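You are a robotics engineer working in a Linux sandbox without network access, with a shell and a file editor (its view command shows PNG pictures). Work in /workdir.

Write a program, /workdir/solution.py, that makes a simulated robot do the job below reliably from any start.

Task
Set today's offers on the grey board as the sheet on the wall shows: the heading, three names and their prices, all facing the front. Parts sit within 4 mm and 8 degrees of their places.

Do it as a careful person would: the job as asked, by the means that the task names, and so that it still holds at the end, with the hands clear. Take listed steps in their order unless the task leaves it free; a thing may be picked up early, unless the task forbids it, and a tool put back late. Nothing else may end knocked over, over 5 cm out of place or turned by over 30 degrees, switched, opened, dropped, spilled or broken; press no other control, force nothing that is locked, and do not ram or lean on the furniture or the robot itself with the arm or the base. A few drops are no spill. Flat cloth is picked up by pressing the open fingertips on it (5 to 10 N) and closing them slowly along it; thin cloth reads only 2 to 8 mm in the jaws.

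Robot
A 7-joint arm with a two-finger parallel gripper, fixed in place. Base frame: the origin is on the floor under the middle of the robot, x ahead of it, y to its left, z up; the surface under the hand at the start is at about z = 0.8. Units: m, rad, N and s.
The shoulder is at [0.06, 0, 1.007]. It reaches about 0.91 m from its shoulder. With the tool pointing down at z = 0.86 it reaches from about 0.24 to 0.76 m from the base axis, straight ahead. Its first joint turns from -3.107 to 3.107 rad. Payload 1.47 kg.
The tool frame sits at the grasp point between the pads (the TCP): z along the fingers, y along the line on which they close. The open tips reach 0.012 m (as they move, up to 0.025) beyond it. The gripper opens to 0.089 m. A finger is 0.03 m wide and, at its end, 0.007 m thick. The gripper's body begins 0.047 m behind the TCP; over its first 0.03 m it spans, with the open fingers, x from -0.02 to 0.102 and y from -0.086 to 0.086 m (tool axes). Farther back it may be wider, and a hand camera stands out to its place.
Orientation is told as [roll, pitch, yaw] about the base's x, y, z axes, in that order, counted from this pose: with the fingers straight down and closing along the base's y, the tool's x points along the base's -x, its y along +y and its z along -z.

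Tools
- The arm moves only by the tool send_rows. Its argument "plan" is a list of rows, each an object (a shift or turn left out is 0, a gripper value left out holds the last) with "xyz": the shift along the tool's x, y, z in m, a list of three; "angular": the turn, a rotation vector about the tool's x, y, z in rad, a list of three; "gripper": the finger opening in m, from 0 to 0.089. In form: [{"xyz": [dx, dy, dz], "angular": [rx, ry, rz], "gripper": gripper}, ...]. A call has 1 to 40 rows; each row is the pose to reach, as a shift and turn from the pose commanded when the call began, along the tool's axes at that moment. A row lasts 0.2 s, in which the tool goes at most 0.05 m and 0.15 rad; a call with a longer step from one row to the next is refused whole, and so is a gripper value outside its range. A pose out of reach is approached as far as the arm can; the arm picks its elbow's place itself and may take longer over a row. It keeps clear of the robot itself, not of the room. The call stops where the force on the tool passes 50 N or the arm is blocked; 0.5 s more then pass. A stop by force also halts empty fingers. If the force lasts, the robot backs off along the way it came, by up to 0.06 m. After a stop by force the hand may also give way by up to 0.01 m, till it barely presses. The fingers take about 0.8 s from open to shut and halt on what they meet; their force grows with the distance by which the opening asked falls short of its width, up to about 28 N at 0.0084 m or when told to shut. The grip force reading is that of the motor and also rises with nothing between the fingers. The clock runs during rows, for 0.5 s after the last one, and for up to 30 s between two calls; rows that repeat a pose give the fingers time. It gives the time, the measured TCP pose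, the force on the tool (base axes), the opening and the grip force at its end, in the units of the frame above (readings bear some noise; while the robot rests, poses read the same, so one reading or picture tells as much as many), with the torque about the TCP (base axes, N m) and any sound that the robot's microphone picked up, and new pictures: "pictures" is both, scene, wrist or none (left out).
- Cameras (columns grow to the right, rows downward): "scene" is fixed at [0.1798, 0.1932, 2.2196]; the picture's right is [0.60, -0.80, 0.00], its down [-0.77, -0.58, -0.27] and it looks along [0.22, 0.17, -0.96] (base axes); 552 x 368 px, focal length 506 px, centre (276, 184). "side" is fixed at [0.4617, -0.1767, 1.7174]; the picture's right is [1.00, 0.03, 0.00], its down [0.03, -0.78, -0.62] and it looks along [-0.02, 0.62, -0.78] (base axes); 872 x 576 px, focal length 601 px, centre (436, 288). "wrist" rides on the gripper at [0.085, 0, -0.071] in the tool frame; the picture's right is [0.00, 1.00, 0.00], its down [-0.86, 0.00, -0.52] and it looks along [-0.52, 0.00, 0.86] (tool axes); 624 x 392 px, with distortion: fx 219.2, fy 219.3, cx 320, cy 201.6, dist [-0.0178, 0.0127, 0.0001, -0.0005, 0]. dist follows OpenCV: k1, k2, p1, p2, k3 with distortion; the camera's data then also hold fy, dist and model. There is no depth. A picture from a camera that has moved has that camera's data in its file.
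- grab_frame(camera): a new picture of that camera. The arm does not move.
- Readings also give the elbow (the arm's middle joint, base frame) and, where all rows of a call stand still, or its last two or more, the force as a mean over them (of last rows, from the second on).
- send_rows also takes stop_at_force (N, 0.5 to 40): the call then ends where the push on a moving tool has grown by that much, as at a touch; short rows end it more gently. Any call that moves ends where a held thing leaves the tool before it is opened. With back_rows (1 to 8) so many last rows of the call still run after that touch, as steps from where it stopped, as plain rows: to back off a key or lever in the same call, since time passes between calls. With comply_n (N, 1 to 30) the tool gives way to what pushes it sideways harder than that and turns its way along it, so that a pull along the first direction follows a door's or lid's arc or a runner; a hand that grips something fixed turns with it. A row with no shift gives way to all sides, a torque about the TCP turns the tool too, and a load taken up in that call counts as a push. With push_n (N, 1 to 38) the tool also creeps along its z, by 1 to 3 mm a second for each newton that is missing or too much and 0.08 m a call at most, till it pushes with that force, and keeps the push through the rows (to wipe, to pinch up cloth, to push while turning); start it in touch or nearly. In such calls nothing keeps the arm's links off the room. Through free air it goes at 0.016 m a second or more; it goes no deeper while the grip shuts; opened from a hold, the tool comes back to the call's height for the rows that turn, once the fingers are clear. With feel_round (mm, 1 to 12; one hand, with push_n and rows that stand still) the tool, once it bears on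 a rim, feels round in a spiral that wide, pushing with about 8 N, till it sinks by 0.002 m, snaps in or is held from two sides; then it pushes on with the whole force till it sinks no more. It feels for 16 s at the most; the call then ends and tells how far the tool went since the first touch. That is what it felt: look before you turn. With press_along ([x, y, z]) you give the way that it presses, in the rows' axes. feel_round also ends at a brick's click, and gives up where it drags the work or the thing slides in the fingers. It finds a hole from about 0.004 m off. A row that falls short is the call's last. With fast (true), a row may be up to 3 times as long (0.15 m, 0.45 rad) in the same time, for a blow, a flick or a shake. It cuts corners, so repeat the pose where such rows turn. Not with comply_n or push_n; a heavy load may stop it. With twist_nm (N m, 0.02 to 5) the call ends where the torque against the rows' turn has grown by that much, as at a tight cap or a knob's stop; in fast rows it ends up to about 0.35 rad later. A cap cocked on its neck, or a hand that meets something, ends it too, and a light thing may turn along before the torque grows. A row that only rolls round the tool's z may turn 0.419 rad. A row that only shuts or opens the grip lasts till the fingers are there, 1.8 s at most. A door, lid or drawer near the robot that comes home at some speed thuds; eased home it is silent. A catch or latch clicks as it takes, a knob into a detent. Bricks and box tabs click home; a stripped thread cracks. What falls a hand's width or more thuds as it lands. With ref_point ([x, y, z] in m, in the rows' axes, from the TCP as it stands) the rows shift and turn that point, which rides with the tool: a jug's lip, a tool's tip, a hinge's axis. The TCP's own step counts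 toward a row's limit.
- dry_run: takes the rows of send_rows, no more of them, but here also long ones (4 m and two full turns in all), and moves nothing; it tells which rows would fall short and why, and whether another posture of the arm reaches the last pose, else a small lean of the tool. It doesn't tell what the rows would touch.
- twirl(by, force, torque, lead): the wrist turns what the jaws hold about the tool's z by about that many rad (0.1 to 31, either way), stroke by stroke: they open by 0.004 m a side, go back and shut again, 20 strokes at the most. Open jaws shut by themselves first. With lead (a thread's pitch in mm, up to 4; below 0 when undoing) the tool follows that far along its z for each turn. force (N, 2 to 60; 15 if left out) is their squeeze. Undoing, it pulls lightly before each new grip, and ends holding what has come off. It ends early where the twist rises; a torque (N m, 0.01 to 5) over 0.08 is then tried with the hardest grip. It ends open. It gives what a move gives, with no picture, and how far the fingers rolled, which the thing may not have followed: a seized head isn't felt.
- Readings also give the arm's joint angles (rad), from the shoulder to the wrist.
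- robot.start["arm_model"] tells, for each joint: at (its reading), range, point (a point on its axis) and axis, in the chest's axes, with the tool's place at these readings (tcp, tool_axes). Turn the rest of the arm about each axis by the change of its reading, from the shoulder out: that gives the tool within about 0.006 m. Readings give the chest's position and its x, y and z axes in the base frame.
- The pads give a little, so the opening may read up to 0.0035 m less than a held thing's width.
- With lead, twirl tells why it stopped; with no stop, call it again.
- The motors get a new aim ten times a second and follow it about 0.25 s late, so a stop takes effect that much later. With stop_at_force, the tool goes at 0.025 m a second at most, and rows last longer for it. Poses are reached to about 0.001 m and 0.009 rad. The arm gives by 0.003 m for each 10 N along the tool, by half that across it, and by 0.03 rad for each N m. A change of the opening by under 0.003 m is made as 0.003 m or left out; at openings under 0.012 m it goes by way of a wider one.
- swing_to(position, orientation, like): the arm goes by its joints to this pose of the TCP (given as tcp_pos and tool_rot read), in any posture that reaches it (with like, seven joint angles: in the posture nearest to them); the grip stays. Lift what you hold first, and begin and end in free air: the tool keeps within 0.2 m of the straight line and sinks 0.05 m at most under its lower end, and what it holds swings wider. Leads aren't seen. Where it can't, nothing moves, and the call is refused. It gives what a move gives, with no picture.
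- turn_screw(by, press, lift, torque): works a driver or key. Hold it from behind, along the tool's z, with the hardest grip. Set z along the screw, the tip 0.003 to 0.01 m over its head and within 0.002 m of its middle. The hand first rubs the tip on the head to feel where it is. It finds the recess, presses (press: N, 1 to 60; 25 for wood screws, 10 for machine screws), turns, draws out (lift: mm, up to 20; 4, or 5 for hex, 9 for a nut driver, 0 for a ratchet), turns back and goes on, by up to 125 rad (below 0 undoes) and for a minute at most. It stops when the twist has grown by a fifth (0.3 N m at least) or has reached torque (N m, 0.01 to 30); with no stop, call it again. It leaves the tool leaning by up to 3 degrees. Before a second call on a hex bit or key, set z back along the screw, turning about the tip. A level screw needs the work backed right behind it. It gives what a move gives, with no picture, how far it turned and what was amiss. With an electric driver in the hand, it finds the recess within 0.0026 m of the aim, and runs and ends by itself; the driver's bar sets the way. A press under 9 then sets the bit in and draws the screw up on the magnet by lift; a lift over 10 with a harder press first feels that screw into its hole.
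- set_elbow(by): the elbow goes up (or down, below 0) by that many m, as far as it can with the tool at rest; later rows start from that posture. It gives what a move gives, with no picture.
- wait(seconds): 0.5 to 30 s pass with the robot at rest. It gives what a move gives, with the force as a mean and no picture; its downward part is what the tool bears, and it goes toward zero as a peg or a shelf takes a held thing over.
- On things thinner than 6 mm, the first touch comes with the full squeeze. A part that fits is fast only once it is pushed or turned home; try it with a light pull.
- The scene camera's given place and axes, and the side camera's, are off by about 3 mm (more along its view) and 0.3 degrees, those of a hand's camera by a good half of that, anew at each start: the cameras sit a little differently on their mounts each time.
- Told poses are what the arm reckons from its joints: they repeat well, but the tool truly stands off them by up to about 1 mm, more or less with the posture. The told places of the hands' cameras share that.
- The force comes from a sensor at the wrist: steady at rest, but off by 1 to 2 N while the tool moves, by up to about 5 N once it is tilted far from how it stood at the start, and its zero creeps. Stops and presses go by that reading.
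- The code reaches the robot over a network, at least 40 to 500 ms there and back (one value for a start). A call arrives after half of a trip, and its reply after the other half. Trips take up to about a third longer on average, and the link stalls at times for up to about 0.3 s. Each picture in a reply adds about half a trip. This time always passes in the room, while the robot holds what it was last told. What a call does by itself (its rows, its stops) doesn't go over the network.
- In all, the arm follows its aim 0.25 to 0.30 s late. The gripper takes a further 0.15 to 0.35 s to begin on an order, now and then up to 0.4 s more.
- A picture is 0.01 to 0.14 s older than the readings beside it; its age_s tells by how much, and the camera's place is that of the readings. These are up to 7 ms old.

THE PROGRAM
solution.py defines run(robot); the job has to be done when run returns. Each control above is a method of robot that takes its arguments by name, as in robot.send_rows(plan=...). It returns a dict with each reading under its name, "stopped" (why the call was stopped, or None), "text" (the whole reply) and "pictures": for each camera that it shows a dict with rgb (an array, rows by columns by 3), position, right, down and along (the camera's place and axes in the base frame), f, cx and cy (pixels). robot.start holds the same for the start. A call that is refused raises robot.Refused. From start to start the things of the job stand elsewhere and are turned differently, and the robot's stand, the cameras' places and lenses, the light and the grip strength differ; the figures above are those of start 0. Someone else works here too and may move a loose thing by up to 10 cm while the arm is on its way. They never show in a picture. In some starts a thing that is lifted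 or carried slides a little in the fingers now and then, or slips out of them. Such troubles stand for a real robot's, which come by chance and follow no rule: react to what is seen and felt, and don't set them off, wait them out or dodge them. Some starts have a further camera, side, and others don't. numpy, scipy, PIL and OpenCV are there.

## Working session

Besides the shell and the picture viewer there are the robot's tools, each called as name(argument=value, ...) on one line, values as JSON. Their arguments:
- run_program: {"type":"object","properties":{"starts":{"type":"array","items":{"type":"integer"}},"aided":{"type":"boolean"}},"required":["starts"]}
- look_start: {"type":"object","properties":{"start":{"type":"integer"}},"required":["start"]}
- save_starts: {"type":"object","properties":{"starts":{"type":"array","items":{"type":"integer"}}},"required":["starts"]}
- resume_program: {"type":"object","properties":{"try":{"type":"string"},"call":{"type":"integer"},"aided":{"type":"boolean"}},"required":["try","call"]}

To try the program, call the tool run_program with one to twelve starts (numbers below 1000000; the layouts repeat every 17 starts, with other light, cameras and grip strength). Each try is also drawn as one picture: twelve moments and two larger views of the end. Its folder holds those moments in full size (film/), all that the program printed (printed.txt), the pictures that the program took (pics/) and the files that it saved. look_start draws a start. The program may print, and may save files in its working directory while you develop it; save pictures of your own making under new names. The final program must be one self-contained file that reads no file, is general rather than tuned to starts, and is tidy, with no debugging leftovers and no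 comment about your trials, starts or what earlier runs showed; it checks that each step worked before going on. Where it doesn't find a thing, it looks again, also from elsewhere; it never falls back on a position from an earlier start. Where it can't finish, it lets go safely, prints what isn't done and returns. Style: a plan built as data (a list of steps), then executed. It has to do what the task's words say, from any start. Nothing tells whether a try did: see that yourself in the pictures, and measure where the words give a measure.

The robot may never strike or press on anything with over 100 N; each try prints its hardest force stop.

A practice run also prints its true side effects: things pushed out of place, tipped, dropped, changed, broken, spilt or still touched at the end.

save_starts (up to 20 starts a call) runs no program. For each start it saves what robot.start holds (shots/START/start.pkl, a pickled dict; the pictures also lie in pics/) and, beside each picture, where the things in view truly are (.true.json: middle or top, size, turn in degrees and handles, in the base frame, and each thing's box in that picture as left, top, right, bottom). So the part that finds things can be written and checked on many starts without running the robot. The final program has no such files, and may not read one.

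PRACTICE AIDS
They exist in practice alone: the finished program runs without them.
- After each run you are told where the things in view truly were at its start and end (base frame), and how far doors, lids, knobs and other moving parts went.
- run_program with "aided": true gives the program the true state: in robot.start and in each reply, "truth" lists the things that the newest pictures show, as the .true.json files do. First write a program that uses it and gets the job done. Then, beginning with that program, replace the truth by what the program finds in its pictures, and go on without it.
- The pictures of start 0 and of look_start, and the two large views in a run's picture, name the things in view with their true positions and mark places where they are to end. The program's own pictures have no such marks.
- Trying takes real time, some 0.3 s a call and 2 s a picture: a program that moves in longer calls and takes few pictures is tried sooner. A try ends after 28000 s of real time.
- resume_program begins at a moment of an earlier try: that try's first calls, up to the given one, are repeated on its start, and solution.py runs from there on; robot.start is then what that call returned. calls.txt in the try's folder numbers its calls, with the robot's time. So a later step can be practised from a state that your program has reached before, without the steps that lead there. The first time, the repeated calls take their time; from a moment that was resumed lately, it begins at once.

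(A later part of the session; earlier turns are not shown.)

View /workdir/tmp/all_scene_0.png

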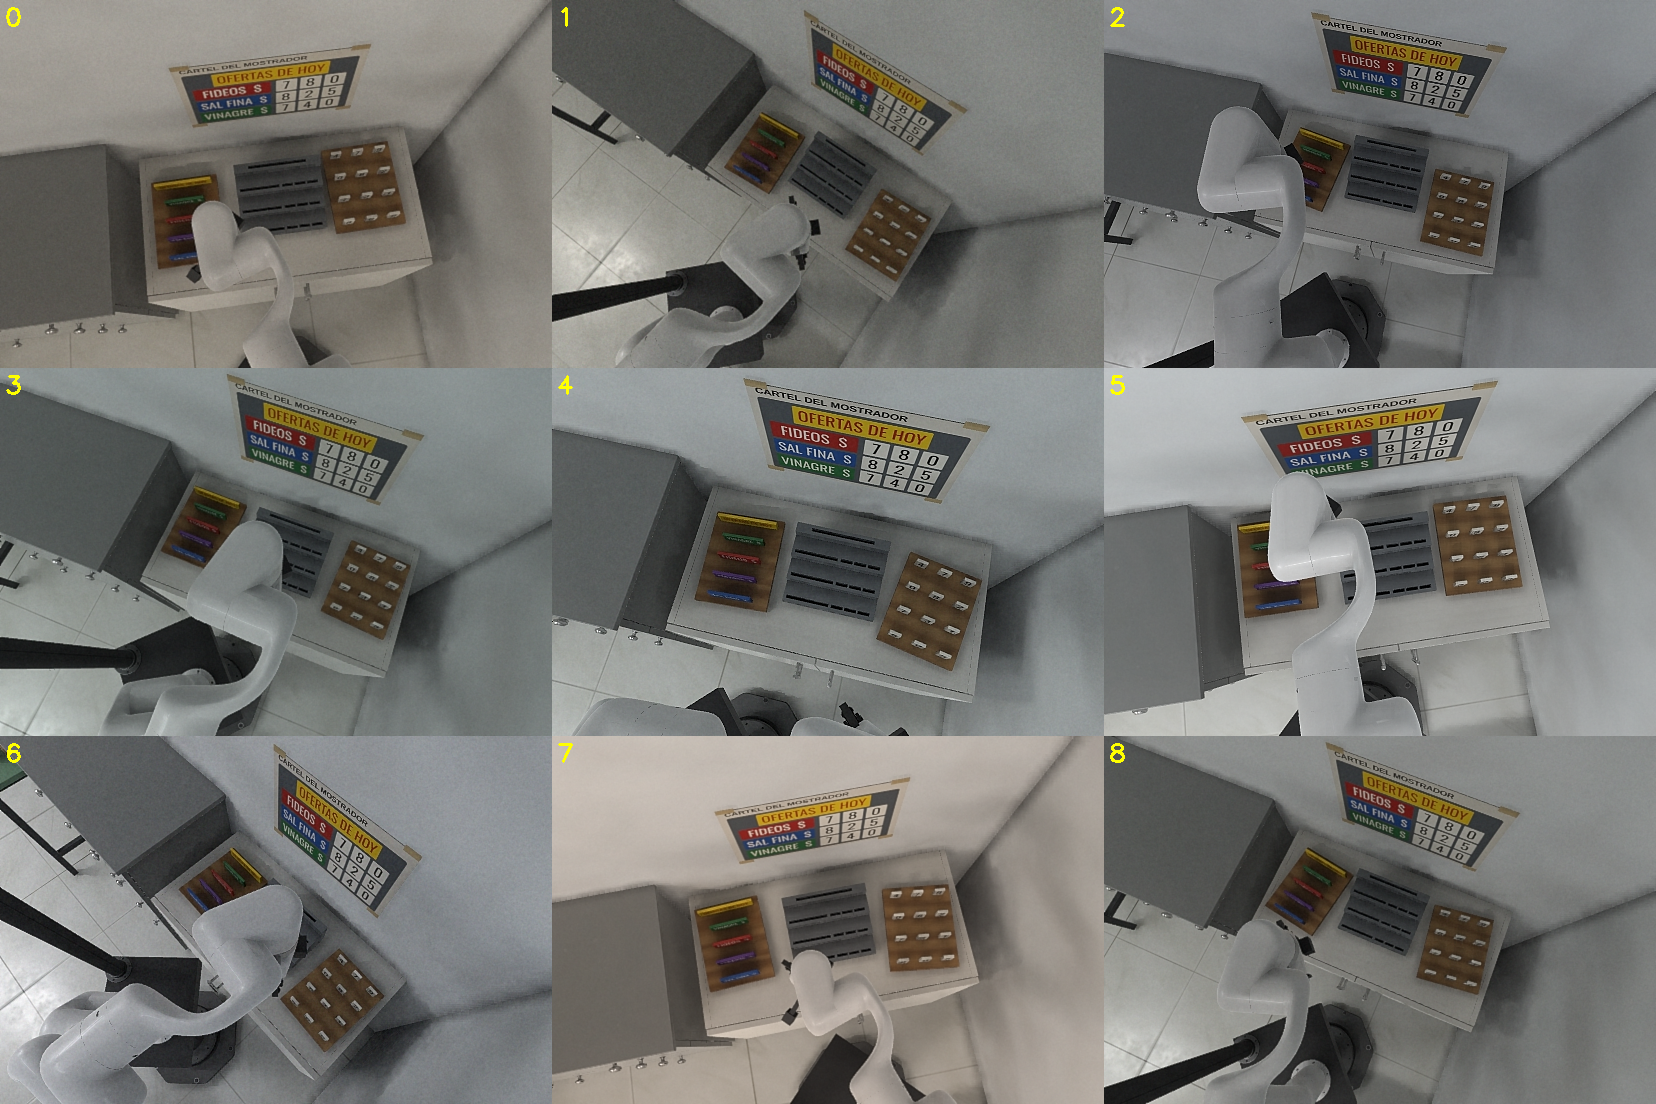

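View /workdir/tmp/all_scene_1.png

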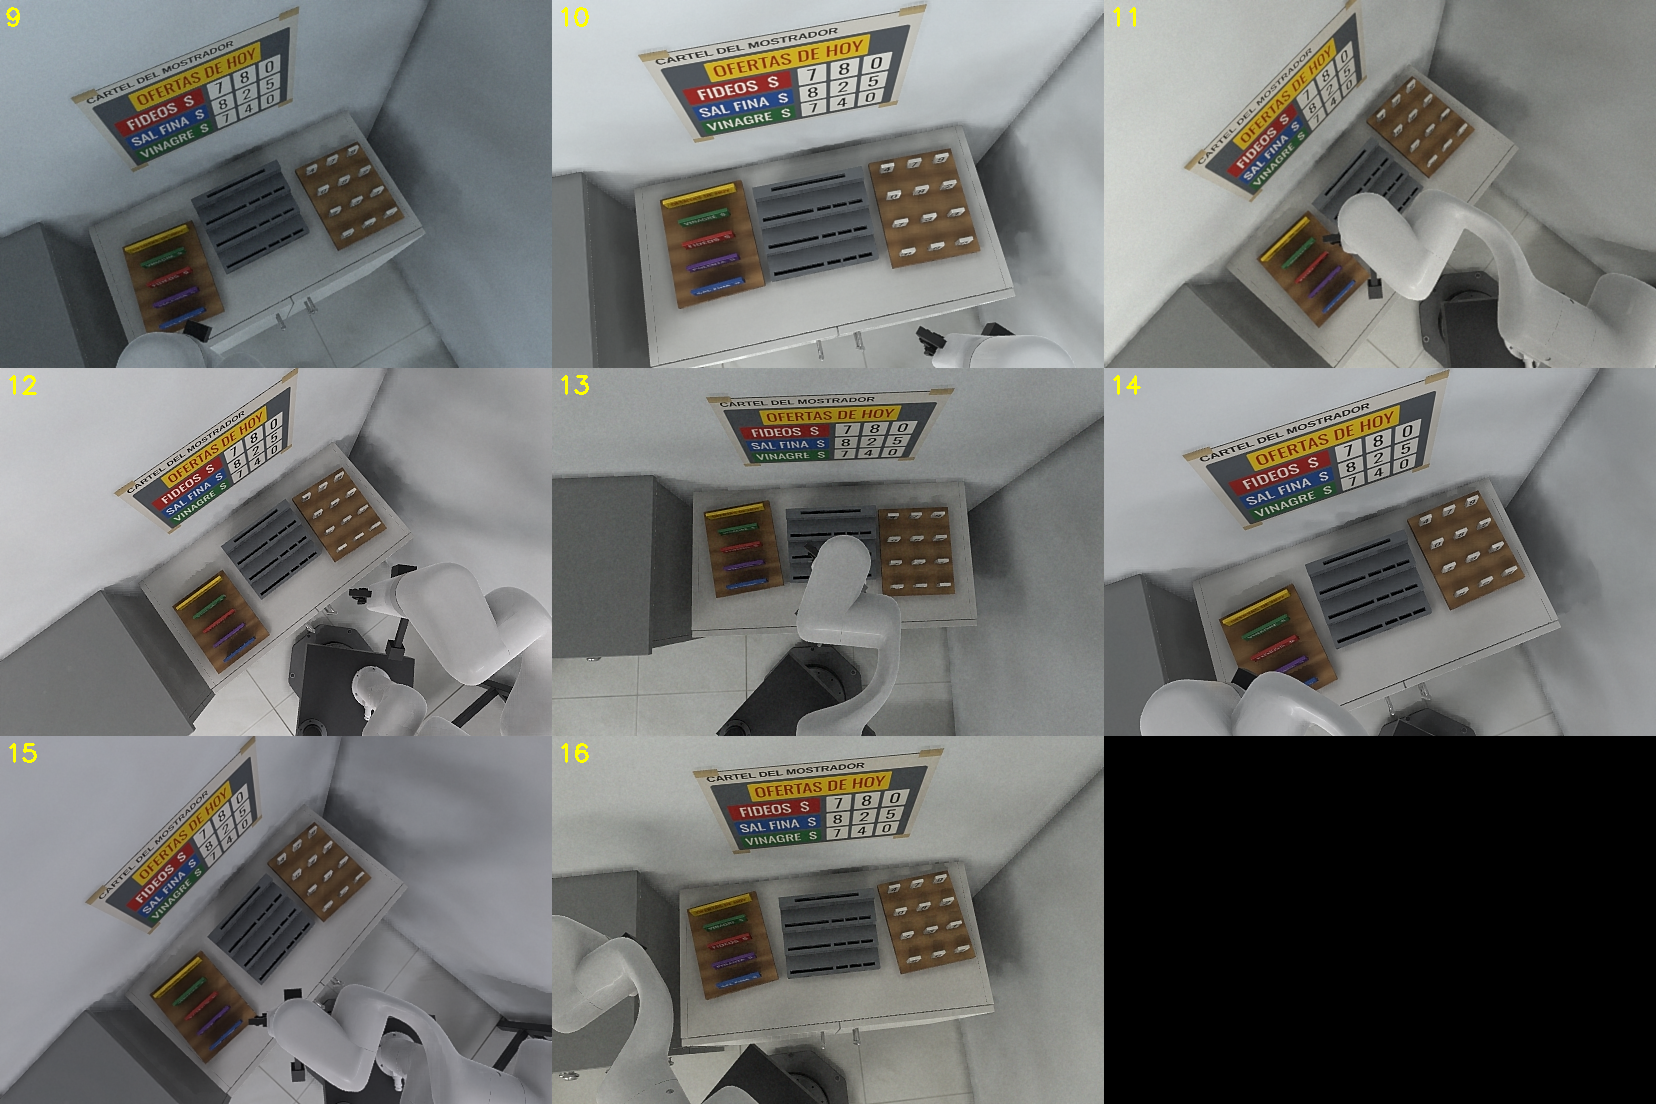

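View /workdir/tmp/all_side_0.png

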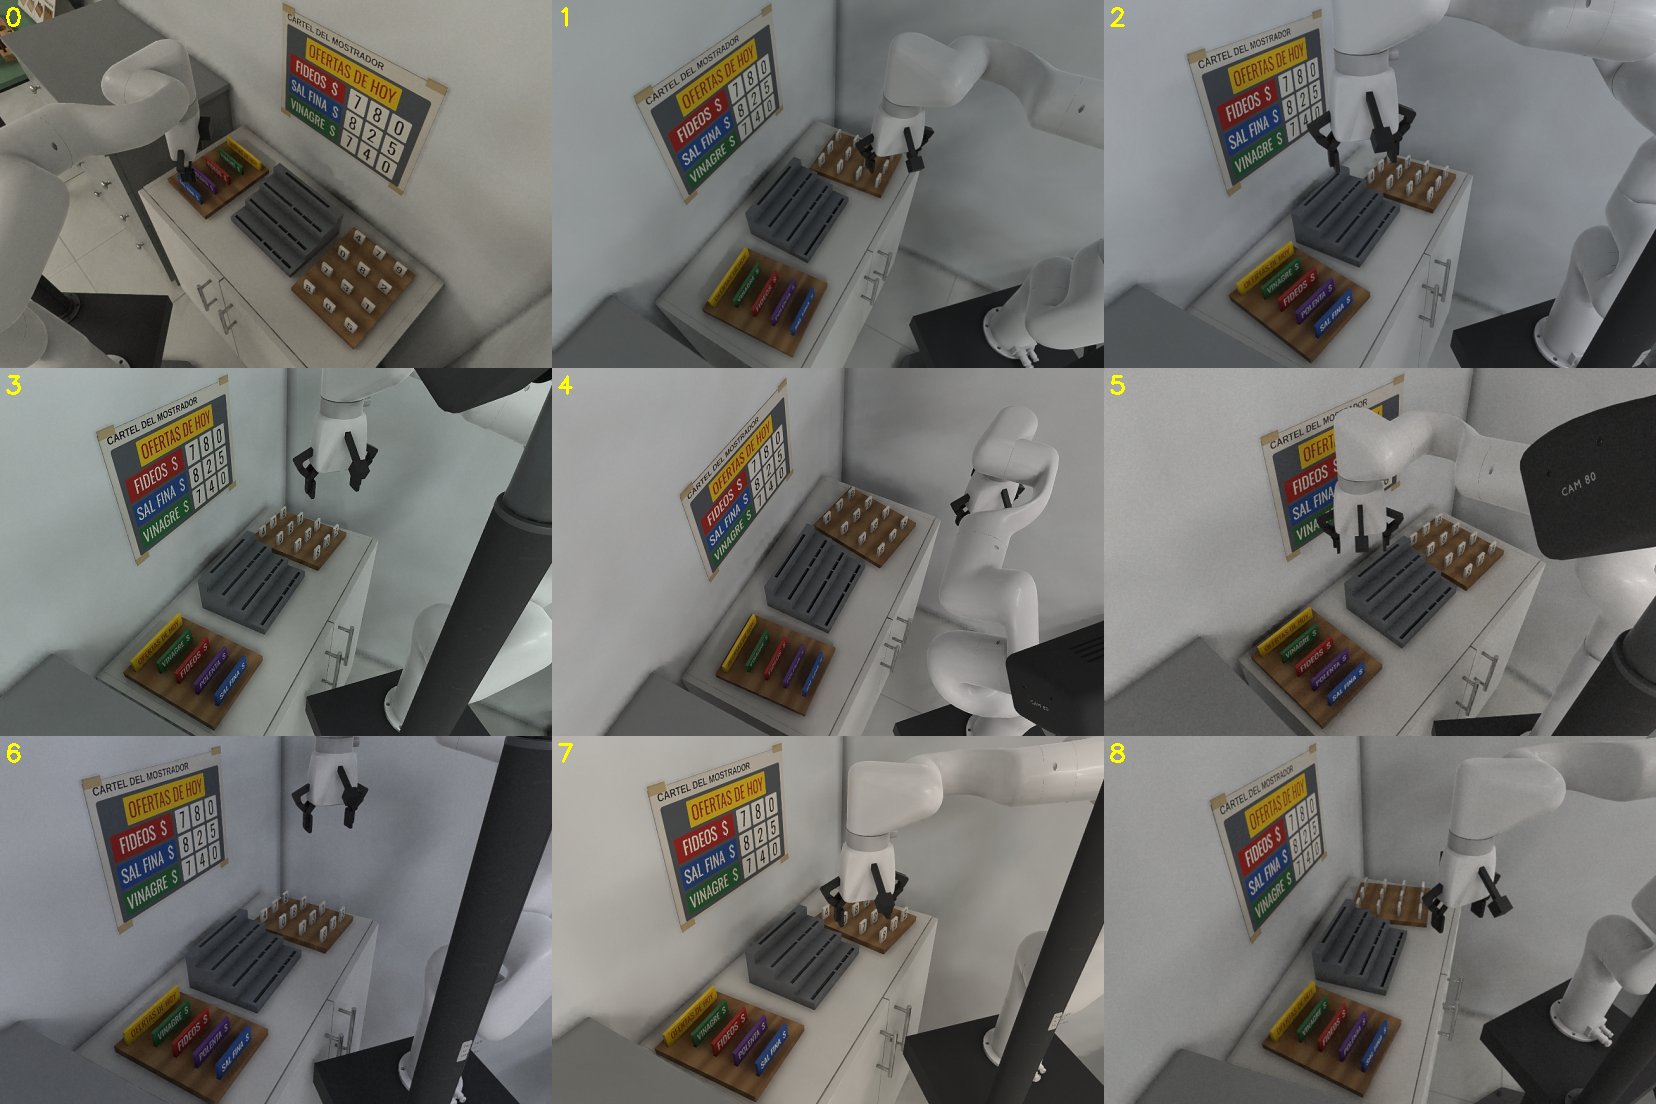

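View /workdir/tmp/all_side_1.png

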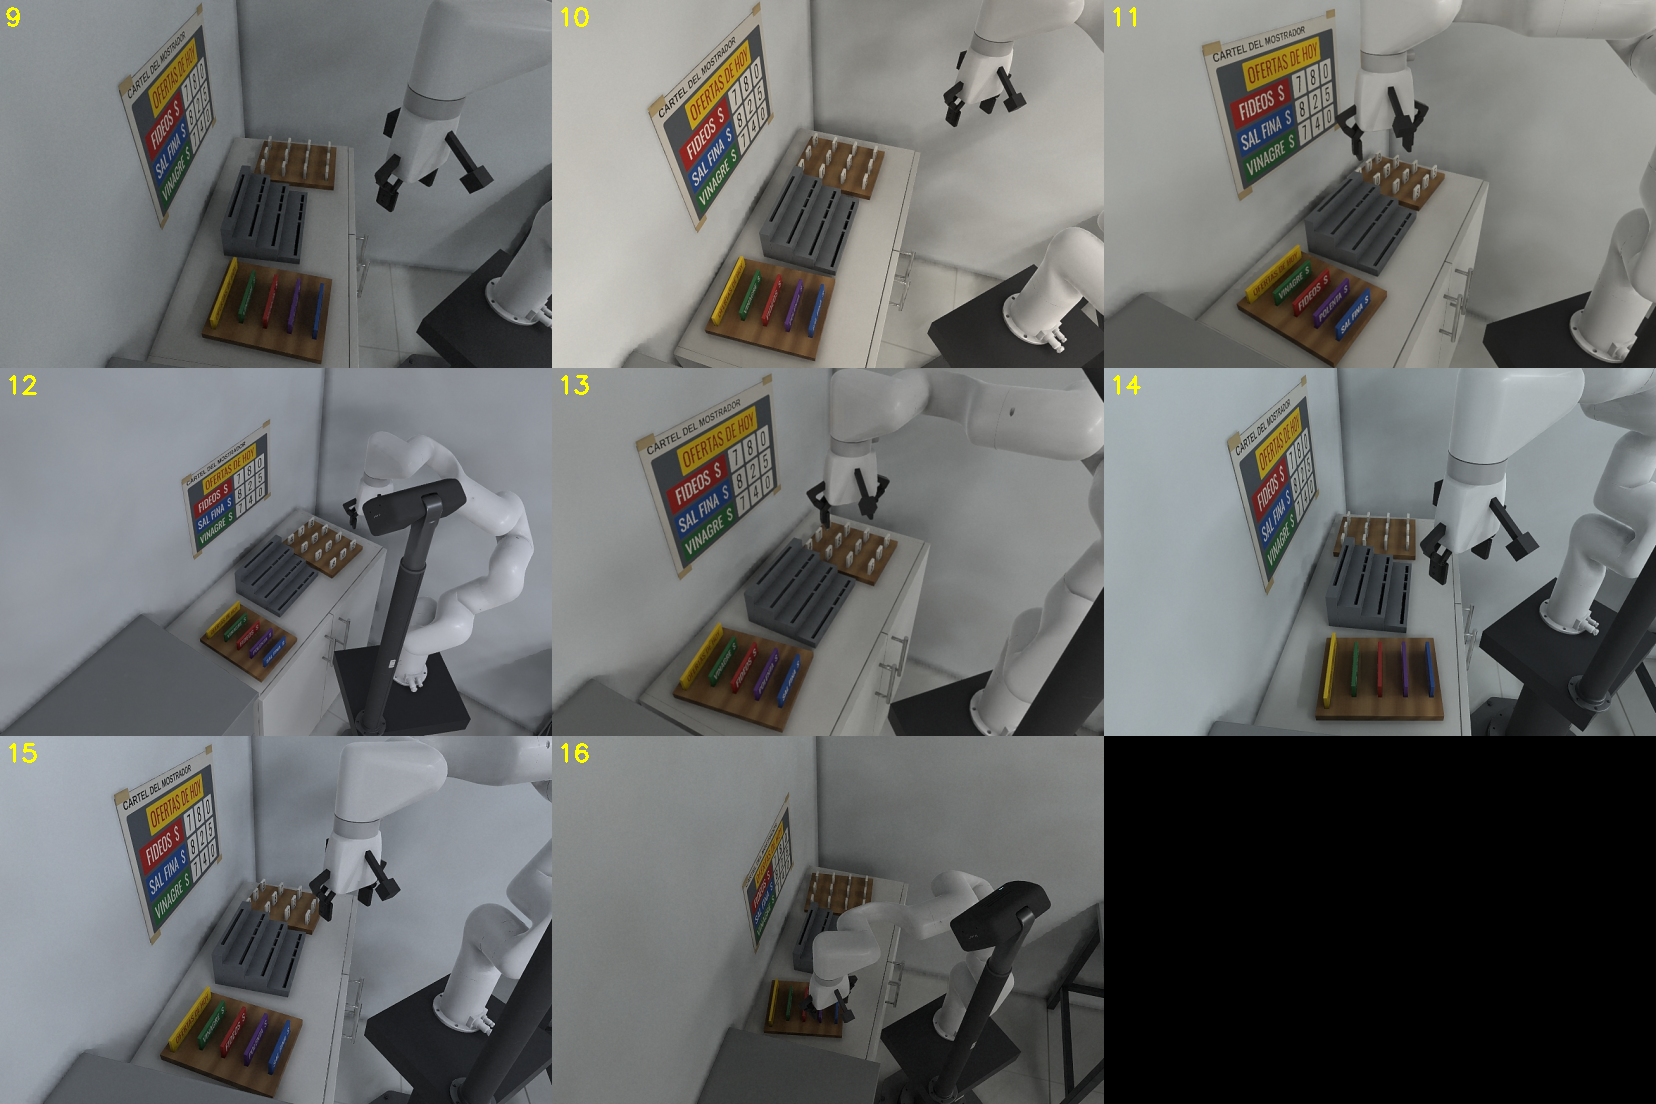

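```bash
cd /workdir; cat > common.py <<'EOF'
import numpy as np, pickle, cv2
from scipy.spatial.transform import Rotation as Rot
R0 = np.diag([-1.0, 1.0, -1.0])
def rot_of(rpy):
    return Rot.from_euler('xyz', rpy).as_matrix() @ R0
class Arm:
    def __init__(s, robot):
        s.r = robot; s.last = robot.start
        s.p = np.array(robot.start['tcp_pos']); s.R = rot_of(robot.start['tool_rot']); s.log=[]
    def rows(s, pts, grip=None, step=0.04):
        rows=[]; p0,Ra=s.p,s.R
        for p,R in pts:
            rv=Rot.from_matrix(Ra.T@R).as_rotvec()
            n=max(1,int(np.ceil(max(np.linalg.norm(p-p0)/step,np.linalg.norm(rv)/0.13))))
            for i in range(1,n+1):
                pi=p0+(p-p0)*i/n; Ri=Ra@Rot.from_rotvec(rv*i/n).as_matrix()
                row={'xyz':(s.R.T@(pi-s.p)).tolist(),'angular':Rot.from_matrix(s.R.T@Ri).as_rotvec().tolist()}
                if grip is not None: row['gripper']=grip
                rows.append(row)
            p0,Ra=p,R
        return rows
    def go(s, p, R=None, grip=None, pics=None, step=0.04, hold=0, tag='', **kw):
        R=s.R if R is None else R; p=np.array(p,float)
        rows=s.rows([(p,R)],grip,step); rows+= [rows[-1]]*hold
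        if pics: kw['pictures']=pics
        r=s.r.send_rows(plan=rows,**kw)
        s.last=r
        print(tag,'cmd',np.round(p,4),'|',r['text'].replace('\n',' | '))
        if r['stopped']:
            s.p=np.array(r['tcp_pos']); s.R=rot_of(r['tool_rot'])
        else: s.p,s.R=p,R
        s.log.append((tag,p,R,r))
        return r
    def dump(s):
        pickle.dump(s.log,open('log.pkl','wb'))
def down(yaw_deg,roll=0,pitch=0):
    return rot_of([0,0,np.radians(yaw_deg)])@Rot.from_euler('xy',np.radians([roll,pitch])).as_matrix()
EOF
cat common.py > solution.py; cat >> solution.py <<'EOF'
def run(robot):
    import os; print(os.getcwd(), os.listdir('.'), [m for m in dir(robot) if not m.startswith('_')])
    a=Arm(robot)
    T={t['name']:t for t in robot.start['truth']} if isinstance(robot.start['truth'],list) else print(robot.start['truth'])
    B=np.array([0.468,0.398,0]); u=np.array([1,-1,0])/2**.5; v=np.array([1,1,0])/2**.5; z=np.array([0,0,1.])
    P=lambda a_,b_,c_: B+a_*u+b_*v+c_*z
    a.go(P(0,-0.1,1.08),down(-45),pics='both',tag='b_high')
    a.go(P(0.0,0,0.98),down(-45),pics='wrist',tag='b_mid')
    a.go(P(0.06,-0.07,0.90),down(-45),grip=0.03,pics='both',tag='b_low',hold=4)
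    a.go(P(0.06,-0.02,0.92),down(-45),grip=0.008,pics='both',tag='b_low2',hold=4)
    a.go(P(0.06,0.0,0.96),down(-45),grip=0.02,pics='wrist',tag='b_low3',hold=4)
    a.go(P(-0.05,0.0,0.96),down(-45),grip=0.089,pics='wrist',tag='b_low4',hold=4)
    a.go(P(0.0,-0.06,0.96),down(15),pics='wrist',tag='b_front')
    a.go(P(0.0,-0.1,1.1),down(15,0,-35),pics='both',tag='sheet')
    a.go(P(0.0,-0.1,1.05),down(-45,-45,0),pics='both',tag='sheet2')
    a.go(P(0.22,-0.15,0.98),down(-45),pics='wrist',tag='t1')
    a.go(P(0.24,-0.1,0.92),down(-45),pics='wrist',tag='t2')
    a.go(P(0.24,-0.1,0.92),down(-10),pics='wrist',tag='t3')
    a.go(P(0.24,0.0,0.92),down(-10),pics='both',tag='t4')
    a.go(P(0.0,-0.1,1.0),down(-45),tag='via')
    a.go(P(-0.26,-0.1,1.0),down(-45),pics='both',tag='p1')
    a.go(P(-0.26,-0.02,0.92),down(-45),pics='wrist',tag='p2')
    a.go(P(-0.26,-0.02,0.92),down(30),pics='wrist',tag='p3')
    r=robot.grab_frame(camera='side'); print(r.keys())
    a.dump()
EOF
```

```text
(no output)
```

run_program(starts=[0], aided=true)

```text
start 0: the program ran to its end; ended at 37 s after 18 calls; force stops 0; side effects: none; picture: runs/002_start0/film.png
truly, at the start (base frame, m): heading plate middle [0.335, 0.647, 0.83], turned -44.0 degrees; noodle name plate middle [0.263, 0.572, 0.83], turned -44.0 degrees; number seven tile middle [0.577, 0.256, 0.83], turned -44.0 degrees; number eight tile middle [0.532, 0.208, 0.83], turned -44.0 degrees; number zero tile middle [0.578, 0.164, 0.83], turned -44.0 degrees; salt name plate middle [0.19, 0.498, 0.83], turned -44.0 degrees; number eight tile middle [0.669, 0.259, 0.83], turned -44.0 degrees; number two tile middle [0.715, 0.215, 0.83], turned -44.0 degrees; number five tile middle [0.624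, 0.12, 0.83], turned -44.0 degrees; vinegar name plate middle [0.299, 0.61, 0.83], turned -44.0 degrees; number seven tile middle [0.715, 0.307, 0.83], turned -44.0 degrees; number four tile middle [0.669, 0.351, 0.83], turned -44.0 degrees; number zero tile middle [0.623, 0.304, 0.83], turned -44.0 degrees; polenta name plate middle [0.226, 0.535, 0.83], turned -44.0 degrees; name plate holder middle [0.263, 0.572, 0.809], turned -44.0 degrees; offers board middle [0.468, 0.398, 0.851], turned -45.0 degrees
truly, at the end (base frame, m): heading plate middle [0.335, 0.647, 0.83], turned -44.0 degrees; noodle name plate middle [0.263, 0.572, 0.83], turned -44.0 degrees; number seven tile middle [0.577, 0.256, 0.83], turned -44.0 degrees; number eight tile middle [0.532, 0.208, 0.83], turned -44.0 degrees; number zero tile middle [0.578, 0.164, 0.83], turned -44.0 degrees; salt name plate middle [0.19, 0.498, 0.83], turned -44.0 degrees; number eight tile middle [0.669, 0.259, 0.83], turned -44.0 degrees; number two tile middle [0.715, 0.215, 0.83], turned -44.0 degrees; number five tile middle [0.624, 0.12, 0.83], turned -44.0 degrees; vinegar name plate middle [0.299, 0.61, 0.83], turned -44.0 degrees; number seven tile middle [0.715, 0.307, 0.83], turned -44.0 degrees; number four tile middle [0.669, 0.351, 0.83], turned -44.0 degrees; number zero tile middle [0.623, 0.304, 0.83], turned -44.0 degrees; polenta name plate middle [0.226, 0.535, 0.83], turned -44.0 degrees; name plate holder middle [0.263, 0.572, 0.809], turned -44.0 degrees; offers board middle [0.468, 0.398, 0.851], turned -45.0 degrees
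 cmd [0.6377 0.2283 0.92  ] | time_s: 27.0 | tcp_pos: [0.638, 0.228, 0.9204] | tool_rot: [0.0, 0.0, -0.178] | ft_force: [-0.3, 0.2, 0.1] | wrist_torque: [-0.03, -0.04, 0.0] | opening: 0.0889 | grip_force: 0.0 | joint angles: [0.583, 0.574, -0.284, 1.407, 0.166, 1.185, -2.683] | elbow: [0.2361, 0.0991, 1.226] | joints allow a turn about the tool's z of: [6.109, -0.524] | chest position: [0.0001, -0.0001, 1.0071] | chest axes: [[1.0, 0.0001, 0.0], [-0.0001, 1.0, 0.0], [0.0, 0.0, 1.0]]
via cmd [0.3973 0.3273 1.    ] | time_s: 29.4 | tcp_pos: [0.3967, 0.3274, 1.0003] | tool_rot: [0.0, -0.003, -0.78] | ft_force: [0.7, 0.5, 0.0] | wrist_torque: [-0.06, 0.11, -0.01] | opening: 0.0889 | grip_force: 0.1 | joint angles: [0.944, -0.019, -0.169, 1.967, -0.007, 1.196, -1.585] | elbow: [0.094, 0.032, 1.301] | joints allow a turn about the tool's z of: [4.538, -1.396] | chest position: [0.0001, -0.0001, 1.0071] | chest axes: [[1.0, 0.0001, 0.0], [-0.0001, 1.0, 0.0], [0.0, 0.0, 1.0]]
p1 cmd [0.2134 0.5111 1.    ] | time_s: 31.7 | tcp_pos: [0.2127, 0.5114, 0.9996] | tool_rot: [0.0, 0.0, -0.783] | ft_force: [0.3, 0.4, 0.5] | wrist_torque: [-0.06, 0.07, 0.0] | opening: 0.0889 | grip_force: 0.1 | joint angles: [1.269, 0.195, 0.012, 1.705, -0.003, 1.241, -1.077] | elbow: [0.0922, 0.104, 1.284] | joints allow a turn about the tool's z of: [4.189, -1.92] | chest position: [0.0001, -0.0, 1.0071] | chest axes: [[1.0, 0.0001, 0.0], [-0.0001, 1.0, 0.0], [0.0, 0.0, 1.0]]
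p2 cmd [0.27   0.5677 0.92  ] | time_s: 33.1 | tcp_pos: [0.2703, 0.5679, 0.9194] | tool_rot: [-0.002, 0.0, -0.783] | ft_force: [0.1, 0.0, 0.1] | wrist_torque: [0.0, 0.03, 0.0] | opening: 0.0889 | grip_force: 0.1 | joint angles: [1.21, 0.499, 0.009, 1.501, -0.003, 1.141, -1.14] | elbow: [0.1259, 0.1749, 1.2392] | joints allow a turn about the tool's z of: [4.538, -2.094] | chest position: [0.0001, -0.0001, 1.0071] | chest axes: [[1.0, 0.0, 0.0], [0.0, 1.0, 0.0], [0.0, 0.0, 1.0]]
p3 cmd [0.27   0.5677 0.92  ] | time_s: 36.1 | tcp_pos: [0.2699, 0.5677, 0.9202] | tool_rot: [0.002, -0.002, 0.524] | ft_force: [0.1, 0.7, -0.1] | wrist_torque: [-0.11, 0.02, -0.01] | opening: 0.0889 | grip_force: 0.1 | joint angles: [1.049, 0.503, 0.215, 1.51, -0.113, 1.14, -2.381] | elbow: [0.1429, 0.1668, 1.2391] | joints allow a turn about the tool's z of: [5.76, -0.698] | chest position: [0.0001, -0.0001, 1.0071] | chest axes: [[1.0, 0.0, 0.0], [0.0, 1.0, 0.0], [0.0, 0.0, 1.0]]
dict_keys(['stopped', 'text', 'taken', 'truth', 'pictures'])
```

```bash
cd /workdir; ls runs/002_start0 runs/002_start0/pics; cut -c1-330 runs/002_start0/printed.txt | head -14; cat runs/002_start0/calls.txt | cut -c1-200
```

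```text
runs/002_start0:
calls.txt
film
film.png
log.pkl
pics
printed.txt
solution.py

runs/002_start0/pics:
000_scene.json
000_scene.png
000_side.json
000_side.png
000_wrist.json
000_wrist.png
001_scene.json
001_scene.png
001_wrist.json
001_wrist.png
002_wrist.json
002_wrist.png
003_scene.json
003_scene.png
003_wrist.json
003_wrist.png
004_scene.json
004_scene.png
004_wrist.json
004_wrist.png
005_wrist.json
005_wrist.png
006_wrist.json
006_wrist.png
007_wrist.json
007_wrist.png
009_scene.json
009_scene.png
009_wrist.json
009_wrist.png
010_scene.json
010_scene.png
010_wrist.json
010_wrist.png
011_wrist.json
011_wrist.png
012_wrist.json
012_wrist.png
013_wrist.json
013_wrist.png
015_scene.json
015_scene.png
015_wrist.json
015_wrist.png
017_scene.json
017_scene.png
017_wrist.json
017_wrist.png
018_wrist.json
018_wrist.png
019_wrist.json
019_wrist.png
020_side.json
020_side.png
/workdir/runs/002_start0 ['.link', 'solution.py', 'printed.txt', 'pics'] ['Refused', 'start']
b_high cmd [0.3973 0.3273 1.08  ] | time_s: 2.1 | tcp_pos: [0.3976, 0.3272, 1.0799] | tool_rot: [-0.003, 0.004, -0.785] | ft_force: [0.2, 0.1, -0.5] | wrist_torque: [-0.01, 0.04, 0.0] | opening: 0.0889 | grip_force: 0.0 | joint angles: [0.89, -0.026, -0.12, 1.745, 0.0, 1.426, -1.587] | elbow: [0.0931, 0.0311, 1.301] | joints all
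b_mid cmd [0.468 0.398 0.98 ] | time_s: 3.8 | tcp_pos: [0.4682, 0.3983, 0.9798] | tool_rot: [-0.003, 0.004, -0.785] | ft_force: [0.6, 0.5, -0.1] | wrist_torque: [-0.07, 0.1, -0.01] | opening: 0.0889 | grip_force: 0.1 | joint angles: [0.859, 0.339, -0.105, 1.569, 0.04, 1.241, -1.609] | elbow: [0.1599, 0.107, 1.2659] | joints allo
b_low cmd [0.4609 0.3061 0.9   ] | time_s: 6.2 | tcp_pos: [0.4608, 0.3056, 0.9001] | tool_rot: [0.0, 0.002, -0.784] | ft_force: [0.1, 0.2, -0.2] | mean force: [0.11, 0.19, -0.28] | wrist_torque: [-0.04, 0.03, 0.0] | opening: 0.0297 | grip_force: 0.0 | joint angles: [0.777, 0.187, -0.133, 2.014, 0.031, 0.944, -1.73] | elbow: [0.1
b_low2 cmd [0.4963 0.3414 0.92  ] | time_s: 8.2 | tcp_pos: [0.4962, 0.3414, 0.9202] | tool_rot: [0.0, 0.002, -0.784] | ft_force: [0.2, -0.1, 0.0] | mean force: [0.3, 0.14, 0.14] | wrist_torque: [0.03, 0.03, 0.0] | opening: 0.0077 | grip_force: 0.1 | joint angles: [0.824, 0.325, -0.182, 1.768, 0.066, 1.058, -1.738] | elbow: [0.16
b_low3 cmd [0.5104 0.3556 0.96  ] | time_s: 10.3 | tcp_pos: [0.5099, 0.3556, 0.9601] | tool_rot: [0.0, 0.002, -0.784] | ft_force: [-0.1, -0.2, -0.1] | mean force: [0.07, -0.17, -0.09] | wrist_torque: [0.03, 0.0, -0.01] | opening: 0.0196 | grip_force: 0.1 | joint angles: [0.812, 0.36, -0.171, 1.6, 0.066, 1.189, -1.731] | elbow: [
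b_low4 cmd [0.4326 0.4334 0.96  ] | time_s: 12.5 | tcp_pos: [0.4322, 0.4332, 0.9598] | tool_rot: [0.0, 0.0, -0.786] | ft_force: [0.0, 0.2, -0.1] | mean force: [-0.07, 0.44, 0.01] | wrist_torque: [-0.04, 0.0, 0.0] | opening: 0.0889 | grip_force: 0.1 | joint angles: [0.942, 0.347, -0.096, 1.613, 0.035, 1.183, -1.517] | elbow: [0.1
b_front cmd [0.4256 0.3556 0.96  ] | time_s: 15.1 | tcp_pos: [0.4255, 0.3555, 0.9604] | tool_rot: [0.005, -0.002, 0.266] | ft_force: [-0.1, 0.0, -0.2] | wrist_torque: [-0.01, 0.0, 0.0] | opening: 0.0889 | grip_force: 0.0 | joint angles: [0.771, 0.136, 0.0, 1.897, 0.003, 1.105, -2.637] | elbow: [0.1261, 0.064, 1.2901] | joints al
sheet cmd [0.3973 0.3273 1.1   ] | time_s: 16.9 | tcp_pos: [0.397, 0.3274, 1.0999] | tool_rot: [0.0, -0.613, 0.264] | ft_force: [0.8, 0.4, 0.0] | wrist_torque: [-0.06, 0.12, -0.03] | opening: 0.0889 | grip_force: 0.1 | joint angles: [0.822, -0.4, 0.066, 2.262, -0.443, 0.815, -2.286] | elbow: [0.0131, -0.046, 1.2971] | joints all
sheet2 cmd [0.3973 0.3273 1.05  ] | time_s: 19.8 | tcp_pos: [0.3976, 0.3268, 1.0503] | tool_rot: [0.784, 0.0, -0.783] | ft_force: [0.1, 0.2, -0.2] | wrist_torque: [-0.03, 0.01, -0.03] | opening: 0.0889 | grip_force: 0.2 | joint angles: [0.794, -0.478, -0.026, 2.62, 0.017, 0.218, -1.607] | elbow: [-0.001, -0.064, 1.291] | joints 
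t1 cmd [0.5175 0.1364 0.98  ] | time_s: 22.2 | tcp_pos: [0.5174, 0.1358, 0.9803] | tool_rot: [0.001, 0.002, -0.784] | ft_force: [0.4, 0.2, -0.1] | wrist_torque: [-0.04, 0.06, -0.02] | opening: 0.0889 | grip_force: 0.1 | joint angles: [0.698, 0.017, -0.414, 1.984, 0.009, 1.14, -2.077] | elbow: [0.114, 0.018, 1.2989] | joints allo
t2 cmd [0.567  0.1576 0.92  ] | time_s: 23.8 | tcp_pos: [0.567, 0.1578, 0.9202] | tool_rot: [0.001, 0.0, -0.784] | ft_force: [0.3, 0.2, -0.2] | wrist_torque: [-0.02, 0.05, 0.01] | opening: 0.0889 | grip_force: 0.0 | joint angles: [0.66, 0.264, -0.393, 1.871, 0.117, 1.028, -2.14] | elbow: [0.1699, 0.06, 1.277] | joints allow a tu
t3 cmd [0.567  0.1576 0.92  ] | time_s: 25.6 | tcp_pos: [0.5666, 0.1573, 0.92] | tool_rot: [0.002, 0.0, -0.175] | ft_force: [0.2, 0.3, 0.1] | wrist_torque: [-0.03, 0.05, 0.0] | opening: 0.0889 | grip_force: 0.1 | joint angles: [0.579, 0.255, -0.304, 1.873, 0.089, 1.026, -2.728] | elbow: [0.1711, 0.054, 1.2781] | joints allow a t
t4 cmd [0.6377 0.2283 0.92  ] | time_s: 27.0 | tcp_pos: [0.638, 0.228, 0.9204] | tool_rot: [0.0, 0.0, -0.178] | ft_force: [-0.3, 0.2, 0.1] | wrist_torque: [-0.03, -0.04, 0.0] | opening: 0.0889 | grip_force: 0.0 | joint angles: [0.583, 0.574, -0.284, 1.407, 0.166, 1.185, -2.683] | elbow: [0.2361, 0.0991, 1.226] | joints allow a t
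1 2.1 s send_rows
2 3.8 s send_rows
3 6.2 s send_rows
4 8.2 s send_rows
5 10.3 s send_rows
6 12.5 s send_rows
7 15.1 s send_rows
8 16.9 s send_rows
9 19.8 s send_rows
10 22.2 s send_rows
11 23.8 s send_rows
12 25.6 s send_rows
13 27.0 s send_rows
14 29.4 s send_rows
15 31.7 s send_rows
16 33.1 s send_rows
17 36.1 s send_rows
18 36.4 s grab_frame
```

View /workdir/runs/002_start0/film.png

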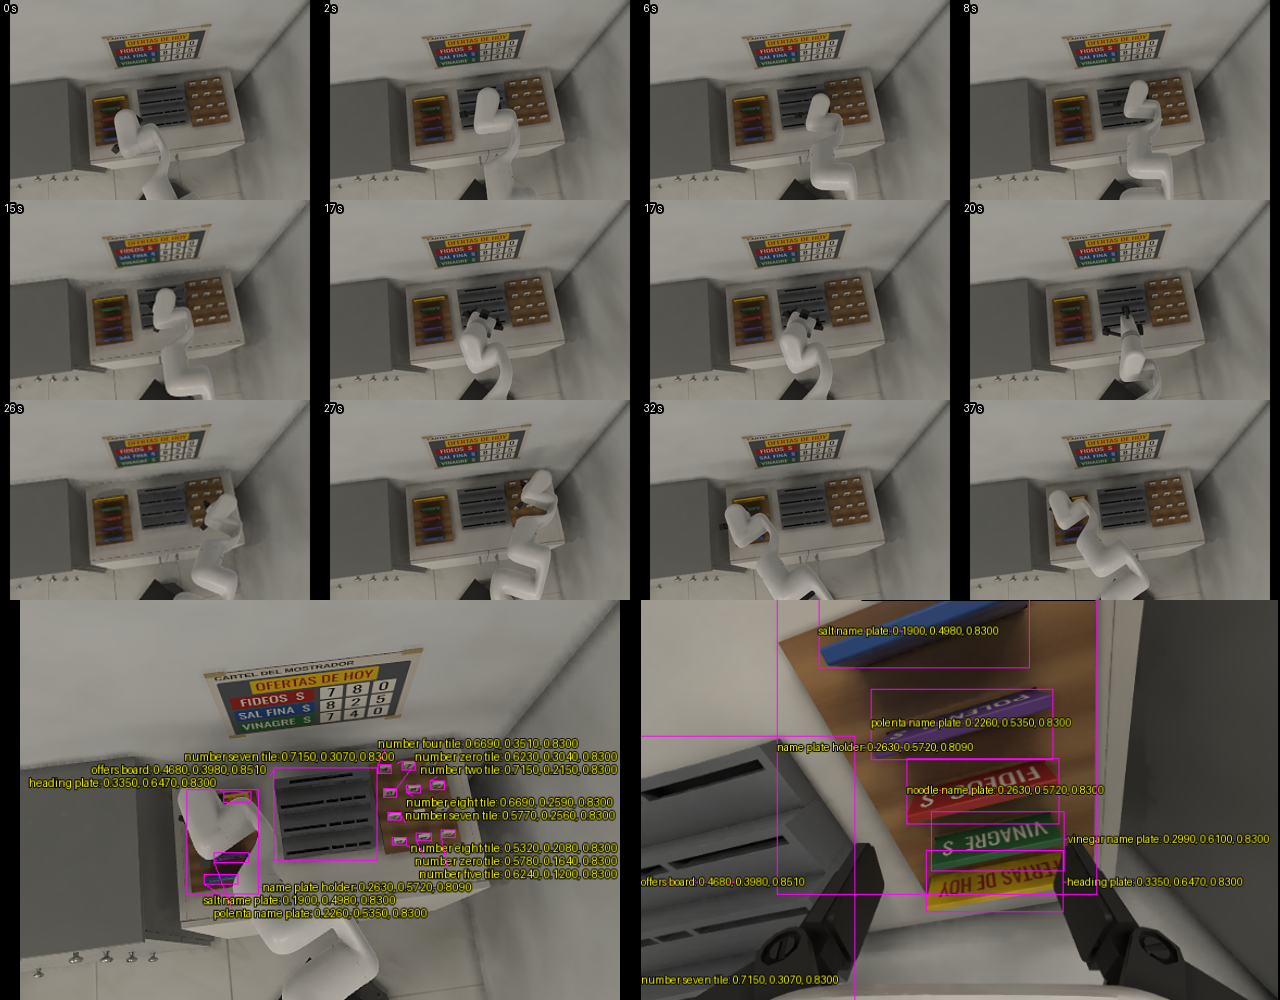

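```bash
cd /workdir; cat > mont.py <<'EOF'
import sys,cv2,numpy as np
def mont(files,out,cols=2,scale=1.0,gain=1.0):
    ims=[]
    for f in files:
        im=cv2.imread(f) if isinstance(f,str) else f
        im=np.clip(im.astype(float)*gain,0,255).astype(np.uint8)
        if scale!=1: im=cv2.resize(im,None,fx=scale,fy=scale,interpolation=cv2.INTER_CUBIC if scale>1 else cv2.INTER_AREA)
        if isinstance(f,str): cv2.putText(im,f.split('/')[-1][:-4],(4,14),0,0.5,(0,255,255),1)
        ims.append(im)
    h=max(i.shape[0] for i in ims); w=max(i.shape[1] for i in ims)
    rows=(len(ims)+cols-1)//cols
    M=np.zeros((rows*h,cols*w,3),np.uint8)
    for k,im in enumerate(ims):
        if im.ndim==2: im=np.dstack([im]*3)
        M[k//cols*h:k//cols*h+im.shape[0],k%cols*w:k%cols*w+im.shape[1]]=im
    cv2.imwrite(out,M)
if __name__=='__main__':
    d=sys.argv[1]; mont([f'{d}/pics/{int(n):03d}_wrist.png' for n in sys.argv[5:]],sys.argv[2],int(sys.argv[3]),float(sys.argv[4]),1.3)
EOF
python3 mont.py runs/002_start0 tmp/a.png 2 1.3 1 2 3 4 5 6;  python3 mont.py runs/002_start0 tmp/b.png 2 1.3 9 10 11 12 13 15
```

```text
(no output)
```

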